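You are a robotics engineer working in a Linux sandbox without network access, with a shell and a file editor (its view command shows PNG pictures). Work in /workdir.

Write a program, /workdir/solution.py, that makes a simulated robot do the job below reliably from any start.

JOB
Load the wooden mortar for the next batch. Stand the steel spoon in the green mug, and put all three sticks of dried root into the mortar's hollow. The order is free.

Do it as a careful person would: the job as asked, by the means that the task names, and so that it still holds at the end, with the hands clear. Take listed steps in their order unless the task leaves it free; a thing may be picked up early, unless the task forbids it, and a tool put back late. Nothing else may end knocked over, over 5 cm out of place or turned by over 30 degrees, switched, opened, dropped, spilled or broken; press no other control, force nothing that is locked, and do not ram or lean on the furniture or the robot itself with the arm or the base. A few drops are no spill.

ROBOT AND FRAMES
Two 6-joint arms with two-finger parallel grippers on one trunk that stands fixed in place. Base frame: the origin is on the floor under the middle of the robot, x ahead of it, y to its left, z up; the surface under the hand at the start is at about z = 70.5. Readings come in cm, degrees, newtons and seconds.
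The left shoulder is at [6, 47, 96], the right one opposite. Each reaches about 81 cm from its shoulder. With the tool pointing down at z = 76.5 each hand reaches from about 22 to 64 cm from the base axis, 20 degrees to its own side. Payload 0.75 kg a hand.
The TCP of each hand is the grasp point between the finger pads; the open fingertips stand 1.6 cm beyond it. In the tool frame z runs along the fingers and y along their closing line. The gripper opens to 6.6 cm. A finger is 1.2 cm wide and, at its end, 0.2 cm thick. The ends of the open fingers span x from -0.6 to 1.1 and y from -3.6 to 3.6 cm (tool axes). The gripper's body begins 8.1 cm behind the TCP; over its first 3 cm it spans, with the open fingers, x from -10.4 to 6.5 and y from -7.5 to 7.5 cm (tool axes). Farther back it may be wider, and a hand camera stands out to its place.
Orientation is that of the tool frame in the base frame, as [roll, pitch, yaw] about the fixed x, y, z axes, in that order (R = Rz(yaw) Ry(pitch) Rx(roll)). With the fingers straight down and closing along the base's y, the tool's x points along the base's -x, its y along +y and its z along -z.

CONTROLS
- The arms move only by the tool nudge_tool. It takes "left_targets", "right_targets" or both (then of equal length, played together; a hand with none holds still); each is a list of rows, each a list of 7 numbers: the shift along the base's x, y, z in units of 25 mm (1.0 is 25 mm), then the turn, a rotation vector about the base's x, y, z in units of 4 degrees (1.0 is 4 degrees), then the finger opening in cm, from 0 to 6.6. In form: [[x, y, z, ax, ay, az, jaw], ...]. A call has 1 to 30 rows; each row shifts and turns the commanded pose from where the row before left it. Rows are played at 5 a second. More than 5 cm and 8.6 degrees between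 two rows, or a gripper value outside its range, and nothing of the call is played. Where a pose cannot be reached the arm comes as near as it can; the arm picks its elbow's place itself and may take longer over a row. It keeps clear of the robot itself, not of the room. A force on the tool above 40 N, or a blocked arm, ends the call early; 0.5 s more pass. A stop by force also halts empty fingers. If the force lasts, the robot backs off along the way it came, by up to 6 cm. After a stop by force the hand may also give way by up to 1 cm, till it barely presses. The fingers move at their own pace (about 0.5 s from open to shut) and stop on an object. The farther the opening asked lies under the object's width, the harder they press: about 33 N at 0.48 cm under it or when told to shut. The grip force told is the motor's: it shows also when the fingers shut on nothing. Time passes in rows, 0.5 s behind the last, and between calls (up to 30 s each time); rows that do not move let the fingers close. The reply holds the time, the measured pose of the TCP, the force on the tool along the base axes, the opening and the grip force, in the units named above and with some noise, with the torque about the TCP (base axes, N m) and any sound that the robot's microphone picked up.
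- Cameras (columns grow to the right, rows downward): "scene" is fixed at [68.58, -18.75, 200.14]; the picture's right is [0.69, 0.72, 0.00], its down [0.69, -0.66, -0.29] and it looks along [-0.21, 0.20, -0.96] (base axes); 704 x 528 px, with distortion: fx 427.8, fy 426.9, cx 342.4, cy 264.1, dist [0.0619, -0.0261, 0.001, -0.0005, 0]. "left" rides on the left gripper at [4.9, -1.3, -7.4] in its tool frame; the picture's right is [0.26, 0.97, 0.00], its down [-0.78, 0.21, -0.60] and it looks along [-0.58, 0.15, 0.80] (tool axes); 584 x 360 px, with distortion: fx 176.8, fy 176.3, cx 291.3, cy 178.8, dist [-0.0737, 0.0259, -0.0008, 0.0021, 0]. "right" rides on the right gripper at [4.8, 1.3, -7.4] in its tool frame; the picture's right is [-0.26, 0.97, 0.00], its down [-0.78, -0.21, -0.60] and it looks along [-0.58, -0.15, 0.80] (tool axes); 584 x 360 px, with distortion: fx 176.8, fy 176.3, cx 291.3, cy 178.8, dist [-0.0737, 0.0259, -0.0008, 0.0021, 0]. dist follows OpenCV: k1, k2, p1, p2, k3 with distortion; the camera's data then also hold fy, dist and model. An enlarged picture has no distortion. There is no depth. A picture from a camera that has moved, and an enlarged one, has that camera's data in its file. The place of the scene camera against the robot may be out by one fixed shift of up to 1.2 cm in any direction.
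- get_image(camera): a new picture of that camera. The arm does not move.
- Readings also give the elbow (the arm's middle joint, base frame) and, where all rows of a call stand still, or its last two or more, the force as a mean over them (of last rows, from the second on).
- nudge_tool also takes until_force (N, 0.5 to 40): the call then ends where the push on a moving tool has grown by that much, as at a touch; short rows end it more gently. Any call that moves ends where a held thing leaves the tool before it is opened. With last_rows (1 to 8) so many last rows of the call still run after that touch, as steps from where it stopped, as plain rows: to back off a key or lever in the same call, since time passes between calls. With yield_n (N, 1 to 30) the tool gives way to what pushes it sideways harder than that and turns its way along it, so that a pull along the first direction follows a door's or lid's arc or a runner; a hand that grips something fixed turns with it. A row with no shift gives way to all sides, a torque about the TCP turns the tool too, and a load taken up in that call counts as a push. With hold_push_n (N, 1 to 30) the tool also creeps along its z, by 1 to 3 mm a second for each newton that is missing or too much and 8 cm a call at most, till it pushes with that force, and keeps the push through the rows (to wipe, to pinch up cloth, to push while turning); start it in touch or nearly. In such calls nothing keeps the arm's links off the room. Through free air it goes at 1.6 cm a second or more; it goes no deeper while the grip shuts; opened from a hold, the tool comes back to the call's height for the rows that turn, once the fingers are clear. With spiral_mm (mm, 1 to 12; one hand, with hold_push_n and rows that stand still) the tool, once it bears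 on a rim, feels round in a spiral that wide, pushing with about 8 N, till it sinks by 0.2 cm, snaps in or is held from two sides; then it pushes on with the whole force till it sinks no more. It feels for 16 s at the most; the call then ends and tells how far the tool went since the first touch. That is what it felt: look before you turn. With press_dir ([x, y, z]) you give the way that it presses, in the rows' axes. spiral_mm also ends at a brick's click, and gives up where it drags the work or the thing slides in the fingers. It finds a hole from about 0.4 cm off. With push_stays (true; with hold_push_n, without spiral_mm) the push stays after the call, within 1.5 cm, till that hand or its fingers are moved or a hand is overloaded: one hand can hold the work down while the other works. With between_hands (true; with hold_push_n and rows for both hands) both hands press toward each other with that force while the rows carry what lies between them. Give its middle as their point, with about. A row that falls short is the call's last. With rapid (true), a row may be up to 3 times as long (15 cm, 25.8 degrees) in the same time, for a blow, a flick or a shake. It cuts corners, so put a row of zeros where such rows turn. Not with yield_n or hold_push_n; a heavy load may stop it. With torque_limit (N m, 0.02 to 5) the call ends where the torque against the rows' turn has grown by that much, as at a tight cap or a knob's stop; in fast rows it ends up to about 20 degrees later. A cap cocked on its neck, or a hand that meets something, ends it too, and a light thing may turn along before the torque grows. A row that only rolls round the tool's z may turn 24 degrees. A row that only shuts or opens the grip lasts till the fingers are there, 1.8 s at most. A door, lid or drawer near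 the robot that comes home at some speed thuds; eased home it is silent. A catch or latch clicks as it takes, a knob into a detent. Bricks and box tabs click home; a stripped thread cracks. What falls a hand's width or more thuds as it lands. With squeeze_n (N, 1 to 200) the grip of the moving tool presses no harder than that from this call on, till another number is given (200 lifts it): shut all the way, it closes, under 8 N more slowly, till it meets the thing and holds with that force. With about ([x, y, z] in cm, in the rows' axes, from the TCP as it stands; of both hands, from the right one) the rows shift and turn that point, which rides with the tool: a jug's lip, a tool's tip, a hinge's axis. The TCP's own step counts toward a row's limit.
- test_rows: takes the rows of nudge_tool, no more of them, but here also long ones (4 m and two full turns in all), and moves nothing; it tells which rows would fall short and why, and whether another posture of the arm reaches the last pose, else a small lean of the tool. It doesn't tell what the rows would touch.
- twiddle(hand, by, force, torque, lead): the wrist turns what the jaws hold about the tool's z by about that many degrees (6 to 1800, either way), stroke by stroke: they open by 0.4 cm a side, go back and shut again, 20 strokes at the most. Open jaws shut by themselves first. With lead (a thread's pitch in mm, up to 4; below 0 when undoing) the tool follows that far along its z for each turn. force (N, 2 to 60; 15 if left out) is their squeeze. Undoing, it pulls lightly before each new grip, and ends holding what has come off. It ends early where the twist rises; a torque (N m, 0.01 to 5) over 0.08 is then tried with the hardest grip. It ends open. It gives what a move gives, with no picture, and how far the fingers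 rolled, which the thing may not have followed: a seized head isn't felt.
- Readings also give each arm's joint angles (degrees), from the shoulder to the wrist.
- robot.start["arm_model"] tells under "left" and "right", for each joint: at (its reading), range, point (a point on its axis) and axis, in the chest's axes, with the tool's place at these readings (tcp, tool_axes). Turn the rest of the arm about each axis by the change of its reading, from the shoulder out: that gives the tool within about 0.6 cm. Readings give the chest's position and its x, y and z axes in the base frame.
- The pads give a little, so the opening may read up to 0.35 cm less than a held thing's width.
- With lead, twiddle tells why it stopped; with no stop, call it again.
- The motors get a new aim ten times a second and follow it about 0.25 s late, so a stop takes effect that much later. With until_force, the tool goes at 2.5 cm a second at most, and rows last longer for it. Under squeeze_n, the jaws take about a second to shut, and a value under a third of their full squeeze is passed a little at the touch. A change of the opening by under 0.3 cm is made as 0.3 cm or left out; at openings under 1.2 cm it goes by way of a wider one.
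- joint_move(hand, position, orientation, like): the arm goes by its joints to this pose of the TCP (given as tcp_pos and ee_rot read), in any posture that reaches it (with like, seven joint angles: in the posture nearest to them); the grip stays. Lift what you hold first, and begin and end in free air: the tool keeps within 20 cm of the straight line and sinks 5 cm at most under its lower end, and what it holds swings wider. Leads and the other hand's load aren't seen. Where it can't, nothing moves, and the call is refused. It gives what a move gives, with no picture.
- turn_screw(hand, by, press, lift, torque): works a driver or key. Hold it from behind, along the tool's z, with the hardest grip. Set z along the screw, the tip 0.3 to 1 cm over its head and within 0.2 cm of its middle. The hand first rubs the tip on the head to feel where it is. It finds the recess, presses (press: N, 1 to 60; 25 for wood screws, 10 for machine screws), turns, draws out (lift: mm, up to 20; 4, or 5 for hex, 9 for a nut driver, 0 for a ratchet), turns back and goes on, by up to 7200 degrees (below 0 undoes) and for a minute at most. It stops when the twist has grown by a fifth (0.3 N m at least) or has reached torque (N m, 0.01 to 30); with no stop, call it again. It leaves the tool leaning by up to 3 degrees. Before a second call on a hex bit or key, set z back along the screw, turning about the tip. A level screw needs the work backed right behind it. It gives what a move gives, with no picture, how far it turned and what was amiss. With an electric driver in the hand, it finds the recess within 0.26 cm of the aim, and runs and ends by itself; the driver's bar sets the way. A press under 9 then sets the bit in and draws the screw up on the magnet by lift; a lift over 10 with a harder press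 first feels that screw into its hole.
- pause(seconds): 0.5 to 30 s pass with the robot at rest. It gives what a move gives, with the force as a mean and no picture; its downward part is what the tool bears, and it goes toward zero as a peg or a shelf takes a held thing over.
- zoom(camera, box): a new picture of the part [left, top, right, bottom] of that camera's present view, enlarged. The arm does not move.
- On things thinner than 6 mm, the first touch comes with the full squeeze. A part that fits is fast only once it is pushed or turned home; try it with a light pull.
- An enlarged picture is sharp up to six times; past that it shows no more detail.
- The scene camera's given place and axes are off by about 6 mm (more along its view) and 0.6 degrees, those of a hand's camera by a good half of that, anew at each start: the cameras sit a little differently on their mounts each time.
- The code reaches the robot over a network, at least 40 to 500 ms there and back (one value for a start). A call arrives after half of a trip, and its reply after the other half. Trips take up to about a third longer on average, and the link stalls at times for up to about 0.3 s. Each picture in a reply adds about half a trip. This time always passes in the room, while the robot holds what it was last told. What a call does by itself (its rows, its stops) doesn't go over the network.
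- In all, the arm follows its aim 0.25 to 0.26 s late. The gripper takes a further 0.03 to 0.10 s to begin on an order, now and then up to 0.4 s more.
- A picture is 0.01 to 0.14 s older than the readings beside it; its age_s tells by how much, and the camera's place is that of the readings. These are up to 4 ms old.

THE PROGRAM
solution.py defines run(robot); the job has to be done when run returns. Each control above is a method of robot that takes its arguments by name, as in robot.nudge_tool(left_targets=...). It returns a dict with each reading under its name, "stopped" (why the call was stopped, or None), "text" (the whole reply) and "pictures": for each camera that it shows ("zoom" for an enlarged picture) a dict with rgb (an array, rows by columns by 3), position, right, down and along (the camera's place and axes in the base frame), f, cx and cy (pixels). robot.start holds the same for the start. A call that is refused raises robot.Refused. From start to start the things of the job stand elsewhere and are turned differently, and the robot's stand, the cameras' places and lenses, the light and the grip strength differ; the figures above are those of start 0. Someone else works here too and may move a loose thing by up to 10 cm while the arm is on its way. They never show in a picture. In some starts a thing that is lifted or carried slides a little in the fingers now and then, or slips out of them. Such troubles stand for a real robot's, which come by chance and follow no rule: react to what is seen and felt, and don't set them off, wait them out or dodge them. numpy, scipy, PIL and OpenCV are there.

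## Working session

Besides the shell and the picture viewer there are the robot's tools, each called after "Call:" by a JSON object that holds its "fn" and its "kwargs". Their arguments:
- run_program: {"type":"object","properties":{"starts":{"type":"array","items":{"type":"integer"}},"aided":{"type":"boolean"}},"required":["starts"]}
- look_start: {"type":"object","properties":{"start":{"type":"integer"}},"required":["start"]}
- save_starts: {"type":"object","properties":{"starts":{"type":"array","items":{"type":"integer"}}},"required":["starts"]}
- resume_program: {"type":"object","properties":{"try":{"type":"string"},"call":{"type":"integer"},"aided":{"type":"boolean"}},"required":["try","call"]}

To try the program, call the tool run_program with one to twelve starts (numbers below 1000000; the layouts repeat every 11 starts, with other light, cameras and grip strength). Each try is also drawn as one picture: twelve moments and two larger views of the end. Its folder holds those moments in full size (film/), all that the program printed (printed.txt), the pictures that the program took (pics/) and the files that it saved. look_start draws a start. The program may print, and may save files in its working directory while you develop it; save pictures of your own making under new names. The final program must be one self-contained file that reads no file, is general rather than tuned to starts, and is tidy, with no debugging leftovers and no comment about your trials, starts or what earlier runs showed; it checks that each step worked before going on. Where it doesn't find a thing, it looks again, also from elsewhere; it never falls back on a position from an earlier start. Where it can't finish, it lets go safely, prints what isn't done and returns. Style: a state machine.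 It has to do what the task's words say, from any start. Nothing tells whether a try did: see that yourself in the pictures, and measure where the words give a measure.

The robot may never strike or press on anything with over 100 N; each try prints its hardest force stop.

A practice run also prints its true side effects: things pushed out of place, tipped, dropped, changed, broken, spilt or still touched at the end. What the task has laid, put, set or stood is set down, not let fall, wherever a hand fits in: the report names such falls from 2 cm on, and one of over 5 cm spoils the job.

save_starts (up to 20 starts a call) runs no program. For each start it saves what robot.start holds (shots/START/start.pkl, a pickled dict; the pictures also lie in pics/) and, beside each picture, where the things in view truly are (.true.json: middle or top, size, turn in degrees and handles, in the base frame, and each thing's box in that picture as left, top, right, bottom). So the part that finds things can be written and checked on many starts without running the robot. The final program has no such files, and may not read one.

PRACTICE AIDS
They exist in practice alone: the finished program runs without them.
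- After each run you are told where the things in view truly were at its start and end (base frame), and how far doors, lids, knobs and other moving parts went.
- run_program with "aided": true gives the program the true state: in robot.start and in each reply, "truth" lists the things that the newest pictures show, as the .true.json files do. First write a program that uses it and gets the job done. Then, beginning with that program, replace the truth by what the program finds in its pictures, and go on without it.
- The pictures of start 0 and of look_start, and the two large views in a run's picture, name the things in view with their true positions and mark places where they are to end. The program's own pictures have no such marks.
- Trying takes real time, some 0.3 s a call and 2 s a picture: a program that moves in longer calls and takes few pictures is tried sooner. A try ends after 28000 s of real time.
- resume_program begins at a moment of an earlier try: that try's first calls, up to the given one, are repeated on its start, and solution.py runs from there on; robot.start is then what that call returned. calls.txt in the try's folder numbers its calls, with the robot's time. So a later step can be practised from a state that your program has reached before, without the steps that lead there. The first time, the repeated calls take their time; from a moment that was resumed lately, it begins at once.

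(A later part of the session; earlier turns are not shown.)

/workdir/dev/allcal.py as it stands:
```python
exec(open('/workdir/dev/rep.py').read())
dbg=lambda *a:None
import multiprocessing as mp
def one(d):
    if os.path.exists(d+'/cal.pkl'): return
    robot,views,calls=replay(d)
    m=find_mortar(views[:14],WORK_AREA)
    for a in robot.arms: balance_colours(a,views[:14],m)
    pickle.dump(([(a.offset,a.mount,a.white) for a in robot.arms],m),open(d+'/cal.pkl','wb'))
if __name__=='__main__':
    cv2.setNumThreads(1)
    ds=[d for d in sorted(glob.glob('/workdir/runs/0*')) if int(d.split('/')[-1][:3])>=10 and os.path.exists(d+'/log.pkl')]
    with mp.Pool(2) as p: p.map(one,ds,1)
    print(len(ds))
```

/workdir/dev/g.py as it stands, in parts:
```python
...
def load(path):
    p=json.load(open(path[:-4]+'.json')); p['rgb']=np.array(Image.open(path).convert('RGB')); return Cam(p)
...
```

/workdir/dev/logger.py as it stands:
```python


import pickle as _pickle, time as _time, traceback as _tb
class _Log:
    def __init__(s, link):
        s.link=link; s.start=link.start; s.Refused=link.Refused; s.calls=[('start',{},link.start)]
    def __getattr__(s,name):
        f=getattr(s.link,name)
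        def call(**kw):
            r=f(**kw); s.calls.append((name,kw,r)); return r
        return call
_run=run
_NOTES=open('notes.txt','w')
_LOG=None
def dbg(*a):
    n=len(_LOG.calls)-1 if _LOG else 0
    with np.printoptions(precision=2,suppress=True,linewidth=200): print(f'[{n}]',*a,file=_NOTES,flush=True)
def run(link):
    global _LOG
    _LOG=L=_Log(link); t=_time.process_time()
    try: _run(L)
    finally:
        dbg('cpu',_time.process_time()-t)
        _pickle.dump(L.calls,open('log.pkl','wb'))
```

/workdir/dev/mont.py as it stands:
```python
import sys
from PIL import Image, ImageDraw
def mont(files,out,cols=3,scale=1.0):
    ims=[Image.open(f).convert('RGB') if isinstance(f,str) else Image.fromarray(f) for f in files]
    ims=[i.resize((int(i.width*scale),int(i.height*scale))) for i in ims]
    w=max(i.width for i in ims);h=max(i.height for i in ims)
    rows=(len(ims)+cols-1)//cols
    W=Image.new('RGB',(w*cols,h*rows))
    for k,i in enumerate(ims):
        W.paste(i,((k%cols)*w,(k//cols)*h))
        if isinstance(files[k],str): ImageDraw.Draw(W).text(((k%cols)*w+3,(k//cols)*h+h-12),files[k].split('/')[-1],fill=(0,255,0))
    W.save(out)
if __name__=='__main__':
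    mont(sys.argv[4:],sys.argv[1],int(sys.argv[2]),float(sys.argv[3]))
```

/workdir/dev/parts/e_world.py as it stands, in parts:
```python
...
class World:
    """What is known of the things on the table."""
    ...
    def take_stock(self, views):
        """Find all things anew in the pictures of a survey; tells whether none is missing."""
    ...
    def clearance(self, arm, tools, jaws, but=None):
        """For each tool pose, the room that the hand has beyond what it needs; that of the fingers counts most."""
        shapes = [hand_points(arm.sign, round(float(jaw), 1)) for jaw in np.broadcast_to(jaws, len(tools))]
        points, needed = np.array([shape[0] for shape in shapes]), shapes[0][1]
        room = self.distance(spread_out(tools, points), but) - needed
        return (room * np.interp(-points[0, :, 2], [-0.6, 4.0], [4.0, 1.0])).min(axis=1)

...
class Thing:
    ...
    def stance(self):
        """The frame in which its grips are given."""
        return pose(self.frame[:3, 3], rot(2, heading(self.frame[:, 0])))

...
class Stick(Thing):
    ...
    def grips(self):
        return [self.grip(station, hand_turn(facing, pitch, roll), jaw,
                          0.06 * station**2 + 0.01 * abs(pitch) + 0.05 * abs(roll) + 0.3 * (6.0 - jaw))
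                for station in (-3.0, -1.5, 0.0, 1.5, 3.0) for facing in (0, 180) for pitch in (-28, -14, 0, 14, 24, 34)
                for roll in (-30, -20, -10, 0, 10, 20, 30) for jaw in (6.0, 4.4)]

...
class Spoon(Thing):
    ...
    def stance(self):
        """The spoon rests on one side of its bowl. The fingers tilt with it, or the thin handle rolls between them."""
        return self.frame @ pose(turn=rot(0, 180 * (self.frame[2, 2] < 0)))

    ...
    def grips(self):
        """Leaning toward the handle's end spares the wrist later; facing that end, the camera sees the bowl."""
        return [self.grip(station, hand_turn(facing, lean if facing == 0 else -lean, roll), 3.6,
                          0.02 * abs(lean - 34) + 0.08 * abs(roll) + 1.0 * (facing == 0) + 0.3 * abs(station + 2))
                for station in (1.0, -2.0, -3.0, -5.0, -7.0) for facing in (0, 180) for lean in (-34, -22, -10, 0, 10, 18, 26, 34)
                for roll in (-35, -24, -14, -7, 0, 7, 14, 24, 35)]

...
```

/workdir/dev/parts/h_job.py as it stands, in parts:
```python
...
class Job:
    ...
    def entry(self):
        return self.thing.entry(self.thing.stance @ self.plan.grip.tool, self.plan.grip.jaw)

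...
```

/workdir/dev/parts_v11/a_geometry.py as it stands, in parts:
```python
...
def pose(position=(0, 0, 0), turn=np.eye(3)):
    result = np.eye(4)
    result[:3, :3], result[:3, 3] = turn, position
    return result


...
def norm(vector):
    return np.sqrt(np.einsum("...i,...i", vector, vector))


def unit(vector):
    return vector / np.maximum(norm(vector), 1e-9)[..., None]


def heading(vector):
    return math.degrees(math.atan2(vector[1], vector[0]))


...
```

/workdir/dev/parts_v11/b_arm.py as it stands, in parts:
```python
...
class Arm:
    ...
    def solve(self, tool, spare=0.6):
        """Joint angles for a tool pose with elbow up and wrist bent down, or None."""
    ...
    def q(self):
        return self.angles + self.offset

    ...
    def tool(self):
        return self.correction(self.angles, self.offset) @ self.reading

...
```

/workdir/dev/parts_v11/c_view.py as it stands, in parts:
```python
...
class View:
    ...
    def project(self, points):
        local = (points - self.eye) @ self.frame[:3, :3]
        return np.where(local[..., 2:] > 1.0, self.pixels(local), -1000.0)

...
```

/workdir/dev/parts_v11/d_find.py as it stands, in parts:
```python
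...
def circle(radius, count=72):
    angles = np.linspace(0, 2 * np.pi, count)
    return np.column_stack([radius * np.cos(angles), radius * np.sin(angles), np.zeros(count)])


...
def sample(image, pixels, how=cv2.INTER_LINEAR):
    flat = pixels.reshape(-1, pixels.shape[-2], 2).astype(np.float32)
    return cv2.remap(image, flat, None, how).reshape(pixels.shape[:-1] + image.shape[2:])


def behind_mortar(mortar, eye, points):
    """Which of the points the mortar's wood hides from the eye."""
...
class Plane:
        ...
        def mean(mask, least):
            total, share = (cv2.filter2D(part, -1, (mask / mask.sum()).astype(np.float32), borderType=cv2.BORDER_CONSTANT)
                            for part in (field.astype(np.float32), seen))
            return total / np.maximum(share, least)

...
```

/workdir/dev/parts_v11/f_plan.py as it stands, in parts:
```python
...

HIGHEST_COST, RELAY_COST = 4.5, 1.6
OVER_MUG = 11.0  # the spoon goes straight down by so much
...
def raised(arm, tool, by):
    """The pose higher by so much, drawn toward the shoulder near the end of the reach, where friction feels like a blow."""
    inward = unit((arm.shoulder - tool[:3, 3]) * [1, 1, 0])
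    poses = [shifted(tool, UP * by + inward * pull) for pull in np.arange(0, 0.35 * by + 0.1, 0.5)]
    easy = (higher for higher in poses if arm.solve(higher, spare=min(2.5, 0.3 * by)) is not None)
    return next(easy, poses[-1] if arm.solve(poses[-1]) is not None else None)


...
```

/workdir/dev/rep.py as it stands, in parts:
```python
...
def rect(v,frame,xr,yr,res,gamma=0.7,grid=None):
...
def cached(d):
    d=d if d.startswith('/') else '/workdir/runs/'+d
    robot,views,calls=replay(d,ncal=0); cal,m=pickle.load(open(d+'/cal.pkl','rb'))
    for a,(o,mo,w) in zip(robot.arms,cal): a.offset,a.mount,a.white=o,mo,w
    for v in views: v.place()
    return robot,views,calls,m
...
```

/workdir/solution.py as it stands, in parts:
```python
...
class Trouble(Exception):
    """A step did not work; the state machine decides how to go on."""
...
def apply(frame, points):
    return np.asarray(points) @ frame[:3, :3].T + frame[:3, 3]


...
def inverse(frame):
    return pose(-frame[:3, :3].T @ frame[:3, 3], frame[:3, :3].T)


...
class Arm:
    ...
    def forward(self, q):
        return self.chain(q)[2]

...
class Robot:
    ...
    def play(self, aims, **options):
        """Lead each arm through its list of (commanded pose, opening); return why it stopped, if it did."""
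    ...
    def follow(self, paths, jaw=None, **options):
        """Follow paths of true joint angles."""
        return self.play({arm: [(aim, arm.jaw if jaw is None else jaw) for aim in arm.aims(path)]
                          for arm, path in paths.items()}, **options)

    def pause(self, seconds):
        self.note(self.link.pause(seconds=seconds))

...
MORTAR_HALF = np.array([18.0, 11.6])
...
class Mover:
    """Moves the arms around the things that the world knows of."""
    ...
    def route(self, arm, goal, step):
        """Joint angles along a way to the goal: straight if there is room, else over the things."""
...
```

View /workdir/v/a.png

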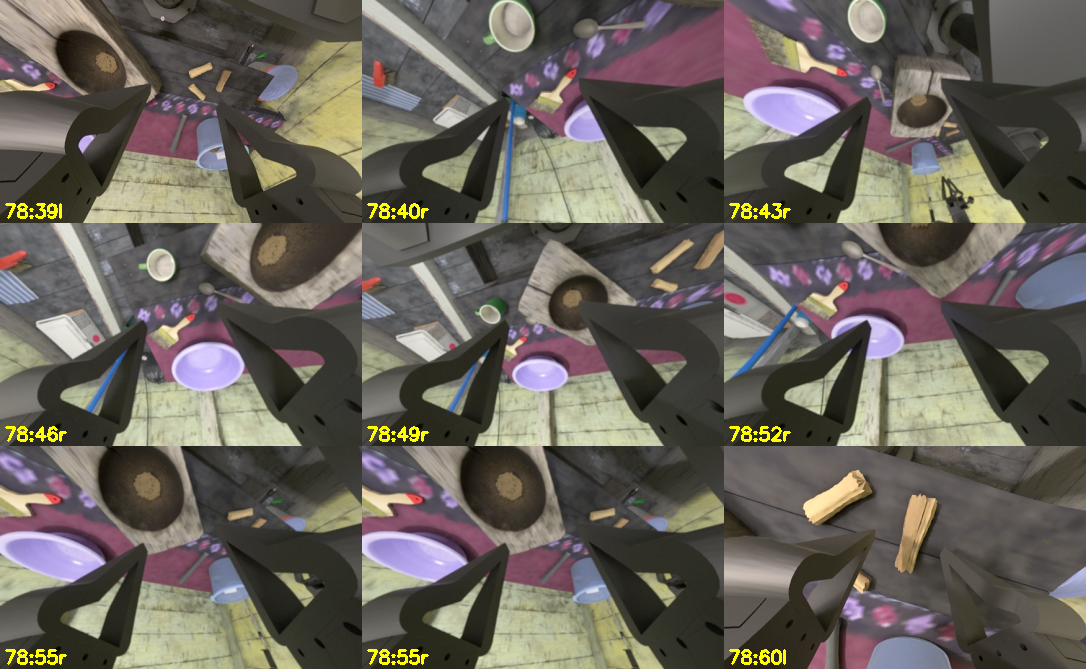

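```bash
cd /workdir && cat dev/t17.py; cat > dev/t35.py <<'E'
exec(open('/workdir/dev/rep.py').read())
dbg=lambda *a:None
robot,views,calls,m=cached('021_start78')
w=World(); w.take_stock([v for v in views if 34<v.n<=55]); sp=w.spoon; print(sp.frame[:3,3],heading(sp.frame[:,0]),sp.frame[:3,2],w.tubs)
pickle.dump((w,robot.arms),open('/workdir/dev/w78.pkl','wb'))
G=sp.grips(); arm=robot.right; rows=[]
for g in G:
    T=sp.entry(sp.stance@g.tool,g.jaw); room=w.clearance(arm,T[None],g.jaw,sp)[0]
    spare=arm.upper+arm.fore-norm(T[:3,3]-T[:3,2]*arm.hand-arm.shoulder); q=arm.solve(T)
    if room>-0.5 and spare>0: rows.append((g.cost,room,spare,q is not None and q[4],raised(arm,T,9.) is not None,g.tool[0,3],T[:3,2],q))
print(len(rows))
for r in sorted(rows,key=lambda r:r[0])[:25]: print('%.2f room %.2f spare %.1f bend %.0f'%r[:4],*r[4:])
E
OMP_NUM_THREADS=1 python3 dev/t35.py
```

```text
# offline planner test: things dropped round the mortar
exec(open('/workdir/dev/rep.py').read())
import multiprocessing as mp
dbg=lambda *a:None
def world_of(d):
    robot,views,c,m=cached(d); w=World(); w.mortar=m
    w.mug=find_mug(views[:14],WORK_AREA); w.tubs=find_tubs(views[:14]); return robot,w
def one(args):
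    d,kind,N=args
    robot,w=world_of(d); rng=np.random.default_rng(startof(d)); out=[]
    while len(out)<N:
        if kind=='spoon':
            u=rng.uniform(0.3,1.2); p=w.mortar[:3,3]*(1-u)+w.mug[:3,3]*u+rng.normal(0,6,3); p[2]=TABLE+SPOON_RISE
            th=Spoon(pose(p,rot(2,rng.uniform(0,360))@rot(0,rng.choice([15,180]))),TABLE); w.spoon=th
        else:
            p=w.mortar[:3,3]+[rng.uniform(-12,14),rng.uniform(8,30),0]; p[2]=TABLE+1.15
            th=Stick(pose(p,rot(2,rng.uniform(0,180))),TABLE); w.sticks=[th]; w.standing=True
        pts=apply(th.frame,th.points)
        gap=w.distance(pts+3*UP,th).min()
        if gap<0.2 or pts[:,0].min()<w.mortar[0,3]-14: continue
        wall=mortar_distance(apply(inverse(w.mortar),pts)).min()
        if kind=='stick' and wall>5: continue
        t=time.time(); plan=make_plan(w,robot,th)
        out.append((plan is not None,wall,mug_distance(apply(inverse(w.mug),pts),False).min(),abs(wrap(yawof(th.frame)-yawof(w.mortar),180)),plan and plan.cost,plan and plan.relay,time.time()-t,startof(d),p.round()))
    return out
if __name__=='__main__':
    cv2.setNumThreads(1); kind,N=sys.argv[1],int(sys.argv[2])
    with mp.Pool(2) as p: R=sum(p.map(one,[(d,kind,N) for d in runs(12,12)[:11]],1),[])
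    print(len(R),'ok',np.mean([r[0] for r in R]).round(2),'relay',np.mean([bool(r[5]) for r in R]).round(2),'time',np.percentile([r[6] for r in R],[50,90,100]))
    for lo,hi in((0,1),(1,2),(2,3),(3,5),(5,99)):
        S=[r[0] for r in R if lo<=r[1]<hi]; print('wall',lo,hi,sum(S),'/',len(S))
    for r in [r for r in R if not r[0]][:int(sys.argv[3])]: print('wall %.1f mug %.1f ang %.0f'%r[1:4],r[7],r[8])
[ 52.49 -23.48  71.5 ] -121.125369401656 [-0.22  0.13  0.97] [(array([68.49, 44.69, 90.36]), 10.6), (array([ 83.57, -34.25,  80.79]), 16.5)]
36
3.48 room -0.40 spare 2.2 bend 0 True -2.4 [-0.3   0.18 -0.94] None
3.68 room 0.02 spare 5.1 bend 68 True -2.2263633430659 [-0.2   0.32 -0.92] [ 19.88  60.1   58.55  23.66  68.21 -47.38]
3.78 room -0.49 spare 1.3 bend 0 True -3.4 [-0.3   0.18 -0.94] None
3.92 room 0.40 spare 8.5 bend 55 True -1.975471085295113 [-0.08  0.48 -0.87] [ 17.22  54.55  72.57  36.61  54.77 -59.74]
3.98 room -0.07 spare 4.3 bend 70 True -3.1951512959484205 [-0.2   0.32 -0.92] [ 20.43  61.98  54.56  23.42  69.95 -46.01]
4.16 room 0.52 spare 11.6 bend 46 True -1.7027213938959673 [ 0.04  0.63 -0.78] [ 14.7   51.79  83.25  55.39  46.19 -78.24]
4.22 room 0.32 spare 7.7 bend 56 True -2.9039534675896634 [-0.08  0.48 -0.87] [ 17.82  55.85  69.71  36.05  55.74 -58.15]
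4.38 room -0.11 spare 4.8 bend 76 True 0.6 [-0.3   0.18 -0.94] [ 20.5   60.81  56.92  16.15  75.87 -44.19]
4.46 room 0.45 spare 10.9 bend 47 True -2.5833250795926275 [ 0.04  0.63 -0.78] [ 15.33  52.76  80.99  54.58  46.56 -76.42]
4.48 room -0.24 spare 2.8 bend 0 True -1.6 [-0.3   0.18 -0.94] None
4.58 room 0.29 spare 7.5 bend 64 True 0.6778479606080432 [-0.2   0.32 -0.92] [ 18.16  55.3   68.86  24.36  63.78 -51.31]
4.58 room -0.27 spare 2.6 bend 0 True -5.13918486663432 [-0.2   0.32 -0.92] None
4.68 room 0.13 spare 5.7 bend 67 True -1.4354552547687782 [-0.2   0.32 -0.92] [ 19.4   58.85  61.43  23.85  66.89 131.49]
4.78 room -0.34 spare 2.0 bend 0 True -2.6 [-0.3   0.18 -0.94] None
4.82 room 0.64 spare 10.7 bend 52 True 0.8050438120916101 [-0.08  0.48 -0.87] [ 15.35  51.04  80.39  38.22  52.22 -64.44]
4.82 room 0.13 spare 6.2 bend 58 True -4.775714980669546 [-0.08  0.48 -0.87] [ 18.98  58.7   63.5   34.91  57.92 -54.88]
4.92 room 0.46 spare 9.1 bend 54 True -1.2185889128306036 [-0.08  0.48 -0.87] [ 16.74  53.82  74.74  37.15  53.85 118.81]
4.98 room 0.04 spare 4.9 bend 69 True -2.404243207651299 [-0.2   0.32 -0.92] [ 19.95  60.6   57.7   23.61  68.51 132.83]
5.06 room 0.74 spare 13.6 bend 45 True 0.9308554346213684 [ 0.04  0.63 -0.78] [ 12.7   49.15  89.56  57.65  45.31 -83.57]
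5.06 room 0.28 spare 9.5 bend 47 True -4.36923513670388 [ 0.04  0.63 -0.78] [ 16.58  54.84  76.19  52.87  47.42 -72.69]
5.16 room 0.53 spare 12.1 bend 46 True -1.001773298257046 [ 0.04  0.63 -0.78] [14.23 51.49 84.95 56.35 45.68 99.89]
5.18 room -0.32 spare 2.6 bend 0 True 1.3221520393919568 [-0.38  0.03 -0.92] None
5.22 room 0.37 spare 8.3 bend 55 True -2.147071295125154 [-0.08  0.48 -0.87] [ 17.34  55.06  71.99  36.6   54.77 120.4 ]
5.38 room 0.04 spare 5.4 bend 75 True 1.4 [-0.3   0.18 -0.94] [ 19.98  59.4   59.87  16.13  74.52 134.92]
5.42 room -0.10 spare 4.6 bend 60 True -6.682002240227923 [-0.08  0.48 -0.87] [ 20.13  62.02  56.41  33.74  60.47 -51.44]
```

```bash
cd /workdir && cat dev/bsab2.sh; cat dev/spoononly.py; sed -i 's/^HIGHEST_COST, RELAY_COST = 4.5, 1.6/HIGHEST_COST, RELAY_COST = 7.0, 1.6/' dev/parts/f_plan.py; time OMP_NUM_THREADS=1 python3 dev/t17.py spoon 10 12
```

```text
#!/bin/bash
# spoon only, with own drops: bsab2.sh spoonP most seed
cd /workdir; (cat dev/parts/*.py dev/logger.py; sed "s/HOLD_P/0/;s/TILT_P/None/g" dev/spoononly.py; sed "s/SPOON_P/$1/;s/STICK_P/0/;s/MOST_P/$2/;s/SEED_P/$3/" dev/sabotage.py) > solution.py; python3 -m py_compile solution.py && wc -l solution.py


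# dev only: end after the spoon; hold it for a while first
_choose=Job.choose; _carry=Job.carry
def choose(self): return None if self.world.standing else _choose(self)
def carry(self):
    if HOLD_P and not getattr(self,'waited',0):
        self.waited=1
        for k in range(3):
            self.robot.pause(5.0); self.robot.picture(self.arm)
            t=[t for t in _LOG.calls[-1][2].get('truth') or [] if 'spoon' in t['name']]
            dbg('HOLD',self.arm.width,t and (t[0]['tilt'],t[0]['foot_top_z']),'hand roll',round(math.degrees(math.asin(self.arm.tool[2,1]))))
    return _carry(self)
Job.choose=choose; Job.carry=carry
if TILT_P is not None:
    Spoon.stance=property(lambda self: Thing.stance.fget(self)@pose(turn=rot(0,TILT_P)))
110 ok 0.94 relay 0.1 time [0.2  0.96 1.6 ]
wall 0 1 7 / 11
wall 1 2 14 / 14
wall 2 3 5 / 7
wall 3 5 13 / 14
wall 5 99 64 / 64
wall 0.4 mug 15.8 ang 78 46 [61. -9. 71.]
wall 1.0 mug 2.9 ang 7 47 [ 41. -23.  71.]
wall 0.4 mug 3.5 ang 5 47 [ 42. -22.  71.]
wall 4.6 mug 1.4 ang 83 49 [ 41. -48.  71.]
wall 2.4 mug 1.5 ang 87 50 [ 40. -33.  71.]
wall 0.7 mug 3.4 ang 85 50 [ 45. -31.  71.]
wall 2.3 mug 4.2 ang 4 52 [ 41. -28.  71.]
real	0m36.310s
user	1m6.658s
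sys	0m1.695s
```

```bash
cd /workdir && cat > dev/sabwall.py <<'E'


# dev only: lose the first load of a kind close to the mortar's wall, to practise the recovery
_travel=Mover.travel
def travel(self,arm,goal,jaw=None):
    if arm.load and isinstance(arm.load[0],KIND_P) and not getattr(self,'lost',0):
        rng=np.random.default_rng(int(abs(arm.offset.sum())*1e4)+SEED_P); d=rng.uniform(LO_P,HI_P)
        path=self.route(arm,goal,2.5); fine=[a+(b-a)*k/5 for a,b in zip([arm.q]+path,path) for k in range(5)]
        out=np.array([(np.abs(apply(inverse(self.world.mortar),(arm.forward(q)@inverse(arm.load[1]))[:3,3])[:2])-MORTAR_HALF).max() for q in fine])
        hit=np.flatnonzero((out[1:]-d)*(out[:-1]-d)<=0)
        if len(hit):
            self.lost=1; k=hit[0]; self.robot.follow({arm:fine[5:k:5]+[fine[k]]}); dbg('SABOTAGE',d,arm.tool[:3,3])
            self.robot.play({arm:[(arm.aim,arm.width+2.5)]*2}); arm.load=None
            self.robot.pause(0.5); raise Trouble('dropped on purpose')
    return _travel(self,arm,goal,jaw)
Mover.travel=travel
E
cat > dev/bwall.sh <<'E'
#!/bin/bash
# bwall.sh Spoon|Stick lo hi seed
cd /workdir; (cat dev/parts/*.py dev/logger.py; [ $1 = Spoon ] && sed "s/HOLD_P/0/;s/TILT_P/None/g" dev/spoononly.py; sed "s/KIND_P/$1/;s/LO_P/$2/;s/HI_P/$3/;s/SEED_P/$4/" dev/sabwall.py) > solution.py; python3 -m py_compile solution.py && wc -l solution.py
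E
chmod +x dev/bwall.sh; dev/bwall.sh Spoon -1.0 6.0 1
```

```text
1659 solution.py
```

Call:
{"fn": "run_program", "kwargs": {"starts": [75,76,77,78,79,80,81,82,83,84,85], "aided": true}}

```text
start 75: the program ran to its end; ended at 348 s after 191 calls; force stops 0; side effects: spoon on the floor; spoon was dropped, not set down; picture: runs/022_start75/film.png
truly, at the start (base frame, cm): steel spoon middle [34.6, -19.0, 83.8], turned -173.0 degrees; mug middle [37.6, -43.2, 75.2], turned -93.0 degrees; phone stand middle [76.9, 64.0, 89.5], turned 70.0 degrees; stick of dried root middle [39.1, 27.8, 71.6], turned 36.0 degrees; wooden mortar middle [43.0, -8.6, 76.7], turned -173.0 degrees; stick of dried root middle [47.1, 19.0, 71.7], turned -90.0 degrees; stick of dried root middle [48.9, 34.9, 71.6], turned -86.0 degrees
truly, at the end (base frame, cm): steel spoon middle [8.6, -24.5, 1.0], turned 25.0 degrees; mug middle [37.6, -43.2, 75.2], turned -93.0 degrees; phone stand middle [76.9, 64.0, 89.5], turned 70.0 degrees; stick of dried root middle [46.0, -10.7, 77.5], turned -121.0 degrees; wooden mortar middle [43.0, -8.6, 76.7], turned -173.0 degrees; stick of dried root middle [40.0, -9.0, 77.4], turned -64.0 degrees; stick of dried root middle [42.1, -8.0, 76.0], turned -65.0 degrees; blue pail middle [68.3, 40.3, 80.4], turned -90.0 degrees
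truly, parts that move: bristles of the flat brush turns from -45 (shut) to 45 (open) degrees: 1.3 at the start, 1.3 to 1.3 on the way, 1.3 at the end; upper pole of the phone stand slides from 0 (shut) to 200 (open) mm: -0 at the start, -0 to -0 on the way, -0 at the end; tilting head of the phone stand turns from -40 (shut) to 60 (open) degrees: 0 at the start, 0 to 0 on the way, 0 at the end; sprung jaw of the phone stand slides from 0 (shut) to 25 (open) mm: -0 at the start, -0 to -0 on the way, -0 at the end
carry: dropped on purpose
Not done: the spoon does not stand in the mug

start 76: the program ran to its end; ended at 341 s after 214 calls; force stops 0; side effects: none; picture: runs/022_start76/film.png
truly, at the start (base frame, cm): steel spoon middle [44.2, -14.2, 83.8], turned -88.0 degrees; mug middle [34.3, -44.0, 75.2], turned -65.0 degrees; phone stand middle [88.2, 56.9, 89.5], turned -143.0 degrees; stick of dried root middle [30.0, 23.2, 71.6], turned 63.0 degrees; wooden mortar middle [34.5, -5.1, 76.7], turned -88.0 degrees; stick of dried root middle [44.2, 25.0, 71.7], turned -75.0 degrees; stick of dried root middle [38.6, 33.3, 71.6], turned 1.0 degrees
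truly, at the end (base frame, cm): steel spoon middle [46.4, -24.2, 71.4], turned -130.0 degrees; mug middle [34.3, -44.0, 75.2], turned -65.0 degrees; phone stand middle [88.2, 56.9, 89.5], turned -143.0 degrees; stick of dried root middle [31.4, -4.1, 77.9], turned -96.0 degrees; wooden mortar middle [34.5, -5.1, 76.7], turned -88.0 degrees; stick of dried root middle [35.5, -6.2, 77.8], turned -80.0 degrees; stick of dried root middle [35.1, -3.9, 76.0], turned -24.0 degrees; blue pail middle [63.3, 45.3, 80.4], turned -90.0 degrees; white dosing cup middle [68.2, 41.4, 74.1], turned -90.0 degrees
truly, parts that move: bristles of the flat brush turns from -45 (shut) to 45 (open) degrees: 1.3 at the start, 1.3 to 1.3 on the way, 1.3 at the end
carry: dropped on purpose
grasp: stopped in row 5 (right hand): the held thing left the tool; the commanded pose is now the measured one
grasp: the fingers have missed the spoon
Not done: the spoon does not stand in the mug

start 77: the program ran to its end; ended at 131 s after 81 calls; force stops 0; side effects: none; picture: runs/022_start77/film.png
truly, at the start (base frame, cm): steel spoon middle [42.7, -24.2, 83.8], turned -102.0 degrees; mug middle [40.3, -49.7, 75.2], turned -86.0 degrees; phone stand middle [77.0, 61.4, 89.5], turned 22.0 degrees; stick of dried root middle [28.7, 18.5, 71.6], turned -77.0 degrees; wooden mortar middle [35.5, -13.0, 76.7], turned -102.0 degrees; stick of dried root middle [42.0, 19.0, 71.7], turned -90.0 degrees; stick of dried root middle [38.3, 44.4, 71.6], turned -150.0 degrees
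truly, at the end (base frame, cm): steel spoon middle [37.3, -47.3, 79.9], turned -10.0 degrees; mug middle [40.3, -49.7, 75.2], turned -86.0 degrees; phone stand middle [77.0, 61.4, 89.5], turned 22.0 degrees; stick of dried root middle [28.7, 18.5, 71.6], turned -77.0 degrees; wooden mortar middle [35.5, -13.0, 76.7], turned -102.0 degrees; stick of dried root middle [42.0, 19.0, 71.7], turned -90.0 degrees; stick of dried root middle [38.3, 44.4, 71.6], turned -150.0 degrees; flat brush middle [58.5, -47.5, 71.3], turned -62.0 degrees; bristles of the flat brush middle [64.0, -58.0, 71.3], turned to 1.3 degrees (shut -45.0, open 45.0); blue pail middle [63.3, 40.3, 80.4], turned -90.0 degrees
truly, parts that move: bristles of the flat brush turns from -45 (shut) to 45 (open) degrees: 1.3 at the start, 1.3 to 1.3 on the way, 1.3 at the end
carry: dropped on purpose
Not done: only 0 of the sticks are in the hollow

start 78: the program ran to its end; ended at 176 s after 119 calls; force stops 0; side effects: none; picture: runs/022_start78/film.png
truly, at the start (base frame, cm): steel spoon middle [43.3, -22.1, 83.8], turned -133.0 degrees; mug middle [38.7, -42.8, 75.2], turned -103.0 degrees; phone stand middle [83.9, 78.5, 89.5], turned -5.0 degrees; stick of dried root middle [37.6, 25.9, 71.6], turned 129.0 degrees; wooden mortar middle [42.9, -8.7, 76.7], turned -133.0 degrees; stick of dried root middle [47.3, 28.2, 71.7], turned 61.0 degrees; stick of dried root middle [39.3, 36.9, 71.6], turned -179.0 degrees
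truly, at the end (base frame, cm): steel spoon middle [40.9, -39.0, 78.7], turned -135.0 degrees; mug middle [38.7, -42.8, 75.2], turned -103.0 degrees; phone stand middle [83.9, 78.5, 89.5], turned -5.0 degrees; stick of dried root middle [37.6, 25.9, 71.6], turned 129.0 degrees; wooden mortar middle [42.9, -8.7, 76.7], turned -133.0 degrees; stick of dried root middle [47.3, 28.2, 71.7], turned 61.0 degrees; stick of dried root middle [39.3, 36.9, 71.6], turned -179.0 degrees; flat brush middle [63.5, -42.5, 71.3], turned -62.0 degrees; blue pail middle [68.3, 45.3, 80.4], turned -90.0 degrees; bristles of the flat brush middle [69.0, -53.0, 71.3], turned to 1.3 degrees (shut -45.0, open 45.0)
truly, parts that move: bristles of the flat brush turns from -45 (shut) to 45 (open) degrees: 1.3 at the start, 1.3 to 1.3 on the way, 1.3 at the end
grasp: stopped in row 5 (right hand): the held thing left the tool; the commanded pose is now the measured one
carry: dropped on purpose
Not done: only 0 of the sticks are in the hollow

start 79: the program ran to its end; ended at 384 s after 214 calls; force stops 0; side effects: none; picture: runs/022_start79/film.png
truly, at the start (base frame, cm): steel spoon middle [33.5, -1.2, 83.8], turned 179.0 degrees; mug middle [41.6, -32.3, 75.2], turned 52.0 degrees; phone stand middle [78.2, 72.7, 89.5], turned -19.0 degrees; stick of dried root middle [32.5, 36.8, 71.6], turned 175.0 degrees; wooden mortar middle [43.1, 8.1, 76.7], turned 179.0 degrees; stick of dried root middle [35.8, 25.3, 71.7], turned -168.0 degrees; stick of dried root middle [44.0, 47.2, 71.6], turned 86.0 degrees; blue pail middle [63.3, 45.3, 80.4], turned -90.0 degrees
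truly, at the end (base frame, cm): steel spoon middle [38.2, -5.3, 71.5], turned -176.0 degrees; mug middle [41.6, -32.3, 75.2], turned 52.0 degrees; phone stand middle [78.2, 72.7, 89.5], turned -19.0 degrees; stick of dried root middle [42.2, 7.4, 75.9], turned 129.0 degrees; wooden mortar middle [43.1, 8.1, 76.7], turned 179.0 degrees; stick of dried root middle [46.6, 10.8, 77.9], turned -42.0 degrees; stick of dried root middle [44.2, 9.2, 76.4], turned -51.0 degrees; blue pail middle [63.3, 45.3, 80.4], turned -90.0 degrees; white dosing cup middle [68.2, 41.4, 74.1], turned -90.0 degrees
truly, parts that move: bristles of the flat brush turns from -45 (shut) to 45 (open) degrees: 1.3 at the start, 1.3 to 1.3 on the way, 1.3 at the end
carry: dropped on purpose
carry: stopped in row 21 (left hand): the held thing left the tool; the commanded pose is now the measured one
carry: stopped in row 8 (left hand): the held thing left the tool; the commanded pose is now the measured one
Not done: the spoon does not stand in the mug

start 80: the program ran to its end; ended at 406 s after 194 calls; force stops 0; side effects: none; picture: runs/022_start80/film.png
truly, at the start (base frame, cm): steel spoon middle [51.1, 5.6, 83.8], turned 16.0 degrees; mug middle [41.3, -31.9, 75.2], turned -87.0 degrees; phone stand middle [94.8, 66.8, 89.5], turned 39.0 degrees; stick of dried root middle [44.1, 26.3, 71.6], turned -70.0 degrees; wooden mortar middle [44.4, -6.0, 76.7], turned 16.0 degrees; stick of dried root middle [50.8, 19.5, 71.7], turned 85.0 degrees; stick of dried root middle [44.7, 40.5, 71.6], turned -96.0 degrees
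truly, at the end (base frame, cm): steel spoon middle [43.1, -22.7, 71.4], turned 20.0 degrees; mug middle [41.3, -31.9, 75.2], turned -87.0 degrees; phone stand middle [94.8, 66.8, 89.5], turned 39.0 degrees; stick of dried root middle [44.5, -4.8, 77.9], turned 107.0 degrees; wooden mortar middle [44.4, -6.0, 76.7], turned 16.0 degrees; stick of dried root middle [41.3, -4.9, 78.1], turned 104.0 degrees; stick of dried root middle [44.5, -6.5, 76.0], turned 49.0 degrees; blue pail middle [73.3, 40.3, 80.4], turned -90.0 degrees
truly, parts that move: right leg of the small tripod turns from 0 (shut) to 40 (open) degrees: -0 at the start, -0 to -0 on the way, -0 at the end
carry: dropped on purpose
grasp: stopped in row 4 (left hand): the held thing left the tool; the commanded pose is now the measured one
Not done: the spoon does not stand in the mug

start 81: the program ran to its end; ended at 140 s after 84 calls; force stops 0; side effects: none; picture: runs/022_start81/film.png
truly, at the start (base frame, cm): steel spoon middle [51.3, -16.4, 83.8], turned -80.0 degrees; mug middle [46.6, -43.5, 75.2], turned 62.0 degrees; phone stand middle [81.0, 73.0, 89.5], turned -10.0 degrees; stick of dried root middle [38.8, 26.5, 71.6], turned 29.0 degrees; wooden mortar middle [40.4, -8.6, 76.7], turned -80.0 degrees; stick of dried root middle [47.0, 24.0, 71.7], turned -90.0 degrees; stick of dried root middle [43.3, 42.1, 71.6], turned 104.0 degrees
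truly, at the end (base frame, cm): steel spoon middle [45.4, -38.8, 76.8], turned 136.0 degrees; mug middle [46.6, -43.5, 75.2], turned 62.0 degrees; phone stand middle [81.0, 73.0, 89.5], turned -10.0 degrees; stick of dried root middle [38.8, 26.5, 71.6], turned 29.0 degrees; wooden mortar middle [40.4, -8.6, 76.7], turned -80.0 degrees; stick of dried root middle [47.0, 24.0, 71.7], turned -90.0 degrees; stick of dried root middle [43.3, 42.1, 71.6], turned 104.0 degrees; flat brush middle [63.5, -42.5, 71.3], turned -62.0 degrees; bristles of the flat brush middle [69.0, -53.0, 71.3], turned to 1.3 degrees (shut -45.0, open 45.0); blue pail middle [68.3, 45.3, 80.4], turned -90.0 degrees
truly, parts that move: bristles of the flat brush turns from -45 (shut) to 45 (open) degrees: 1.3 at the start, 1.3 to 1.3 on the way, 1.3 at the end
carry: dropped on purpose
Not done: only 0 of the sticks are in the hollow

start 82: the program ran to its end; ended at 385 s after 196 calls; force stops 0; side effects: none; picture: runs/022_start82/film.png
truly, at the start (base frame, cm): steel spoon middle [49.8, -13.6, 83.8], turned -8.0 degrees; mug middle [44.9, -51.3, 75.2], turned -141.0 degrees; phone stand middle [83.3, 66.4, 89.5], turned -21.0 degrees; stick of dried root middle [39.1, 14.6, 71.6], turned -53.0 degrees; wooden mortar middle [39.0, -21.4, 76.7], turned -9.0 degrees; stick of dried root middle [50.3, 14.1, 71.7], turned 89.0 degrees; stick of dried root middle [46.5, 27.3, 71.6], turned 70.0 degrees
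truly, at the end (base frame, cm): steel spoon middle [49.8, -38.5, 71.4], turned -26.0 degrees; mug middle [44.9, -51.3, 75.2], turned -141.0 degrees; phone stand middle [83.3, 66.4, 89.5], turned -21.0 degrees; stick of dried root middle [36.5, -19.7, 76.9], turned 39.0 degrees; wooden mortar middle [39.0, -21.4, 76.7], turned -9.0 degrees; stick of dried root middle [39.6, -23.9, 77.1], turned 33.0 degrees; stick of dried root middle [38.9, -21.5, 76.0], turned -145.0 degrees; blue pail middle [68.3, 35.3, 80.4], turned -90.0 degrees; white dosing cup middle [73.2, 31.4, 74.1], turned -90.0 degrees
carry: dropped on purpose
Not done: the spoon does not stand in the mug

start 83: the program ran to its end; ended at 461 s after 229 calls; force stops 0; side effects: none; picture: runs/022_start83/film.png
truly, at the start (base frame, cm): steel spoon middle [53.7, -18.8, 83.8], turned -85.0 degrees; mug middle [45.0, -37.6, 75.2], turned 7.0 degrees; phone stand middle [95.2, 63.9, 89.5], turned 139.0 degrees; stick of dried root middle [36.6, 14.0, 71.6], turned -10.0 degrees; wooden mortar middle [43.6, -10.1, 76.7], turned -85.0 degrees; stick of dried root middle [47.0, 14.0, 71.7], turned -90.0 degrees; stick of dried root middle [35.7, 33.7, 71.6], turned 78.0 degrees
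truly, at the end (base frame, cm): steel spoon middle [45.6, -33.7, 71.4], turned -18.0 degrees; mug middle [45.0, -37.6, 75.2], turned 7.0 degrees; phone stand middle [95.2, 63.9, 89.5], turned 139.0 degrees; stick of dried root middle [40.9, -7.7, 77.1], turned -136.0 degrees; wooden mortar middle [43.6, -10.1, 76.7], turned -85.0 degrees; stick of dried root middle [44.7, -12.2, 76.5], turned -144.0 degrees; stick of dried root middle [43.1, -9.4, 76.0], turned 42.0 degrees; blue pail middle [68.3, 35.3, 80.4], turned -90.0 degrees
truly, parts that move: bristles of the flat brush turns from -45 (shut) to 45 (open) degrees: 1.3 at the start, 1.3 to 1.3 on the way, 1.3 at the end; right leg of the small tripod turns from 0 (shut) to 40 (open) degrees: -0 at the start, -0 to -0 on the way, -0 at the end
carry: dropped on purpose
Not done: the spoon does not stand in the mug

start 84: the program ran to its end; ended at 288 s after 161 calls; force stops 0; side effects: none; picture: runs/022_start84/film.png
truly, at the start (base frame, cm): steel spoon middle [38.9, -20.9, 83.8], turned -159.0 degrees; mug middle [46.2, -43.8, 75.2], turned -22.0 degrees; phone stand middle [88.8, 55.1, 89.5], turned -83.0 degrees; stick of dried root middle [35.0, 21.5, 71.6], turned 136.0 degrees; wooden mortar middle [44.5, -8.8, 76.7], turned -159.0 degrees; stick of dried root middle [47.9, 21.4, 71.7], turned 122.0 degrees; stick of dried root middle [40.2, 37.7, 71.6], turned 102.0 degrees
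truly, at the end (base frame, cm): steel spoon middle [39.2, -27.8, 71.4], turned -157.0 degrees; mug middle [46.2, -43.8, 75.2], turned -22.0 degrees; phone stand middle [88.8, 55.1, 89.5], turned -83.0 degrees; stick of dried root middle [44.1, -7.8, 77.8], turned -70.0 degrees; wooden mortar middle [44.5, -8.8, 76.7], turned -159.0 degrees; stick of dried root middle [41.3, -9.2, 77.9], turned 111.0 degrees; stick of dried root middle [44.7, -9.3, 75.9], turned 51.0 degrees; blue pail middle [68.3, 40.3, 80.4], turned -90.0 degrees; white dosing cup middle [73.2, 36.4, 74.1], turned -90.0 degrees
truly, parts that move: bristles of the flat brush turns from -45 (shut) to 45 (open) degrees: 1.3 at the start, 1.3 to 1.3 on the way, 1.3 at the end
carry: dropped on purpose
Not done: the spoon does not stand in the mug

start 85: the program ran to its end; ended at 239 s after 131 calls; force stops 0; side effects: none; picture: runs/022_start85/film.png
truly, at the start (base frame, cm): steel spoon middle [51.1, -3.5, 83.8], turned -5.0 degrees; mug middle [45.0, -38.4, 75.2], turned 84.0 degrees; phone stand middle [81.8, 81.5, 89.5], turned -80.0 degrees; stick of dried root middle [37.1, 19.2, 71.6], turned 69.0 degrees; wooden mortar middle [40.9, -12.1, 76.7], turned -5.0 degrees; stick of dried root middle [46.5, 25.8, 71.7], turned -140.0 degrees; stick of dried root middle [43.0, 40.9, 71.6], turned -105.0 degrees
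truly, at the end (base frame, cm): steel spoon middle [47.3, -38.5, 80.0], turned -139.0 degrees; mug middle [45.0, -38.4, 75.2], turned 84.0 degrees; phone stand middle [81.8, 81.5, 89.5], turned -80.0 degrees; stick of dried root middle [37.1, 19.2, 71.6], turned 69.0 degrees; wooden mortar middle [40.9, -12.1, 76.7], turned -5.0 degrees; stick of dried root middle [46.5, 25.8, 71.7], turned -140.0 degrees; stick of dried root middle [43.0, 40.9, 71.6], turned -105.0 degrees; flat brush middle [63.2, -42.7, 71.3], turned -59.0 degrees; bristles of the flat brush middle [69.2, -52.9, 71.3], turned to 1.3 degrees (shut -45.0, open 45.0); blue pail middle [68.3, 45.3, 80.4], turned -90.0 degrees
truly, parts that move: bristles of the flat brush turns from -45 (shut) to 45 (open) degrees: 1.3 at the start, 1.3 to 1.3 on the way, 1.3 at the end
carry: dropped on purpose
grasp: something is in the way of the right hand
Not done: only 0 of the sticks are in the hollow
```

```bash
cd /workdir && OMP_NUM_THREADS=1 python3 dev/allcal.py | tail -1; for s in 76 77 79 80 81 82 83 84 85; do echo "-- $s"; grep -E "^\[[0-9]+\] (spoon 70|plan spoon|TROUBLE|SABO|width 0)" runs/022_start$s/notes.txt | cut -c1-110 | head -11 | tail -n +3; done
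cat > dev/t36.py <<'E'
exec(open('/workdir/dev/rep.py').read())
dbg=lambda *a:None
ims=[]
for d in sys.argv[1:]:
    robot,views,calls,m=cached(d)
    t=[t for c in calls for t in (c[2].get('truth') or []) if 'spoon' in t['name']][-1]; c=np.array(t['centre'])
    V=views[-14:]; best=min(V,key=lambda v:unit(c-v.eye)[2]+3*(1-sample(v.free,v.project(c+circle(6,12))[None],0).mean())+2*behind_mortar(m,v.eye,c+circle(3,12)).mean())
    im=rect(best,pose((c[0],c[1],72)),(-20,20),(-20,20),0.125).copy(); cv2.putText(im,d[-2:],(4,20),0,0.7,(255,255,0),2); ims.append(im)
ims+=[ims[0]*0]*(-len(ims)%4)
cv2.imwrite('/workdir/v/a.png',np.vstack([np.hstack(ims[i:i+4]) for i in range(0,len(ims),4)])[...,::-1])
E
python3 dev/t36.py 022_start{76,79,80,81,82,83,84,85}
```

```text
91
-- 76
[32] SABOTAGE 2.187072177984291 [ 47.61 -23.15  87.7 ]
[34] TROUBLE dropped on purpose
[60] spoon 70.5 [0.71 0.7  0.68 0.44 0.43 0.44 0.43 0.41 0.39]
[60] plan spoon [ 46.48 -23.51  71.76] right False 4.011016287626197 [-0.   -0.24 -0.97]
[65] plan spoon [ 46.52 -23.38  71.42] right False 4.647781607657149 [-0.   -0.41 -0.91]
[73] width 0.34 [-7.9 -4.4 13. ] [-0.2  -0.3  -0.49]
[74] TROUBLE stopped in row 5 (right hand): the held thing left the tool; the commanded pose is now the measur
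[100] spoon 70.5 [0.84 0.8  0.78 0.44 0.43 0.44 0.43 0.42 0.4 ]
[100] plan spoon [ 47.16 -24.77  71.6 ] right False 5.3739931346260335 [-0.17 -0.24 -0.96]
-- 77
[32] SABOTAGE 2.787577103259667 [ 39.37 -32.82  89.08]
[34] TROUBLE dropped on purpose
[57] spoon 70.5 [0.84 0.84 0.85 0.46 0.46 0.46 0.42 0.4  0.39]
[57] plan spoon [ 44.46 -34.65  71.01] right False 2.266031144327791 [ 0.56  0.1  -0.82]
[66] width 0.76 [-12.6  -1.7  10.6] [-0.02 -0.21 -0.22]
-- 79
[32] SABOTAGE 2.202950305846229 [36.72 -4.98 87.67]
[34] TROUBLE dropped on purpose
[60] spoon 70.5 [0.43 0.43 0.43 0.42 0.42 0.38 0.23 0.27 0.26]
[60] spoon 70.5 [0.85 0.8  0.86 0.49 0.47 0.48 0.46 0.5  0.43]
[71] TROUBLE stopped in row 21 (left hand): the held thing left the tool; the commanded pose is now the measur
[97] spoon 70.5 [0.43 0.43 0.42 0.43 0.41 0.39 0.34 0.3  0.3 ]
[97] spoon 70.5 [0.82 0.73 0.86 0.5  0.48 0.48 0.5  0.53 0.47]
[107] TROUBLE stopped in row 8 (left hand): the held thing left the tool; the commanded pose is now the measur
[133] spoon 70.5 [0.43 0.44 0.43 0.42 0.41 0.38 0.34 0.29 0.31]
-- 80
[35] TROUBLE dropped on purpose
[58] spoon 70.5 [0.76 0.7  0.66 0.48 0.46 0.47 0.45 0.44 0.41]
[107] TROUBLE stopped in row 4 (left hand): the held thing left the tool; the commanded pose is now the measur
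[133] spoon 70.5 [0.75 0.71 0.66 0.5  0.49 0.49 0.46 0.45 0.41]
[194] spoon 70.5 [0.76 0.72 0.66 0.5  0.49 0.49 0.45 0.44 0.42]
-- 81
[32] SABOTAGE 3.5464061329598913 [ 44.78 -28.11  89.24]
[34] TROUBLE dropped on purpose
[57] spoon 70.5 [0.79 0.77 0.81 0.55 0.54 0.53 0.47 0.47 0.46]
[57] plan spoon [ 47.74 -27.75  71.22] right False 4.625629331847445 [ 0.17 -0.56 -0.81]
[66] width 0.14 [-17.6  -2.3  10.8] [-0.   -0.18 -0.03]
-- 82
[32] SABOTAGE 2.7993900388233954 [ 52.92 -36.12  89.41]
[34] TROUBLE dropped on purpose
[57] spoon 70.5 [0.74 0.77 0.72 0.42 0.41 0.4  0.72 0.76 0.72]
[196] spoon 70.5 [0.73 0.77 0.72 0.42 0.42 0.4  0.72 0.75 0.72]
-- 83
[33] SABOTAGE 4.422428569767746 [ 47.37 -30.37  91.27]
[35] TROUBLE dropped on purpose
[58] spoon 70.5 [0.48 0.47 0.47 0.44 0.44 0.43 0.48 0.46 0.44]
[58] spoon 70.5 [0.53 0.52 0.52 0.49 0.47 0.47 0.44 0.44 0.43]
[73] spoon 70.5 [0.48 0.46 0.46 0.41 0.42 0.41 0.43 0.42 0.38]
[73] spoon 70.5 [0.5  0.49 0.48 0.48 0.46 0.46 0.41 0.42 0.41]
[214] spoon 70.5 [0.49 0.47 0.47 0.43 0.44 0.42 0.49 0.47 0.45]
[214] spoon 70.5 [0.49 0.47 0.47 0.54 0.53 0.53 0.43 0.43 0.42]
[229] spoon 70.5 [0.48 0.46 0.46 0.41 0.41 0.4  0.44 0.42 0.39]
-- 84
[32] SABOTAGE 2.9137918621196897 [ 40.61 -26.31  88.55]
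[34] TROUBLE dropped on purpose
[60] spoon 70.5 [0.78 0.82 0.74 0.48 0.48 0.48 0.47 0.46 0.45]
[161] spoon 70.5 [0.78 0.83 0.75 0.48 0.47 0.47 0.47 0.46 0.45]
-- 85
[32] SABOTAGE -0.36216572810177194 [ 50.18 -22.75  89.82]
[34] TROUBLE dropped on purpose
[58] spoon 70.5 [0.59 0.59 0.62 0.5  0.49 0.49 0.41 0.41 0.43]
[58] plan spoon [ 60.5  -33.43  71.34] right False 3.595311525822601 [-0.   -0.41 -0.91]
[65] TROUBLE something is in the way of the right hand
[91] spoon 70.5 [0.6  0.61 0.65 0.58 0.57 0.64 0.46 0.45 0.46]
[91] plan spoon [ 60.71 -33.06  71.39] right False 4.290673396755093 [-0.17 -0.24 -0.96]
[101] width 0.72 [-9.4 -2.7  9.6] [ 0.07 -0.01  0.02]
[111] plan spoon [ 27.1  -10.05  83.98] right False 0.2552169145080087 [ 0.56 -0.   -0.83]
```

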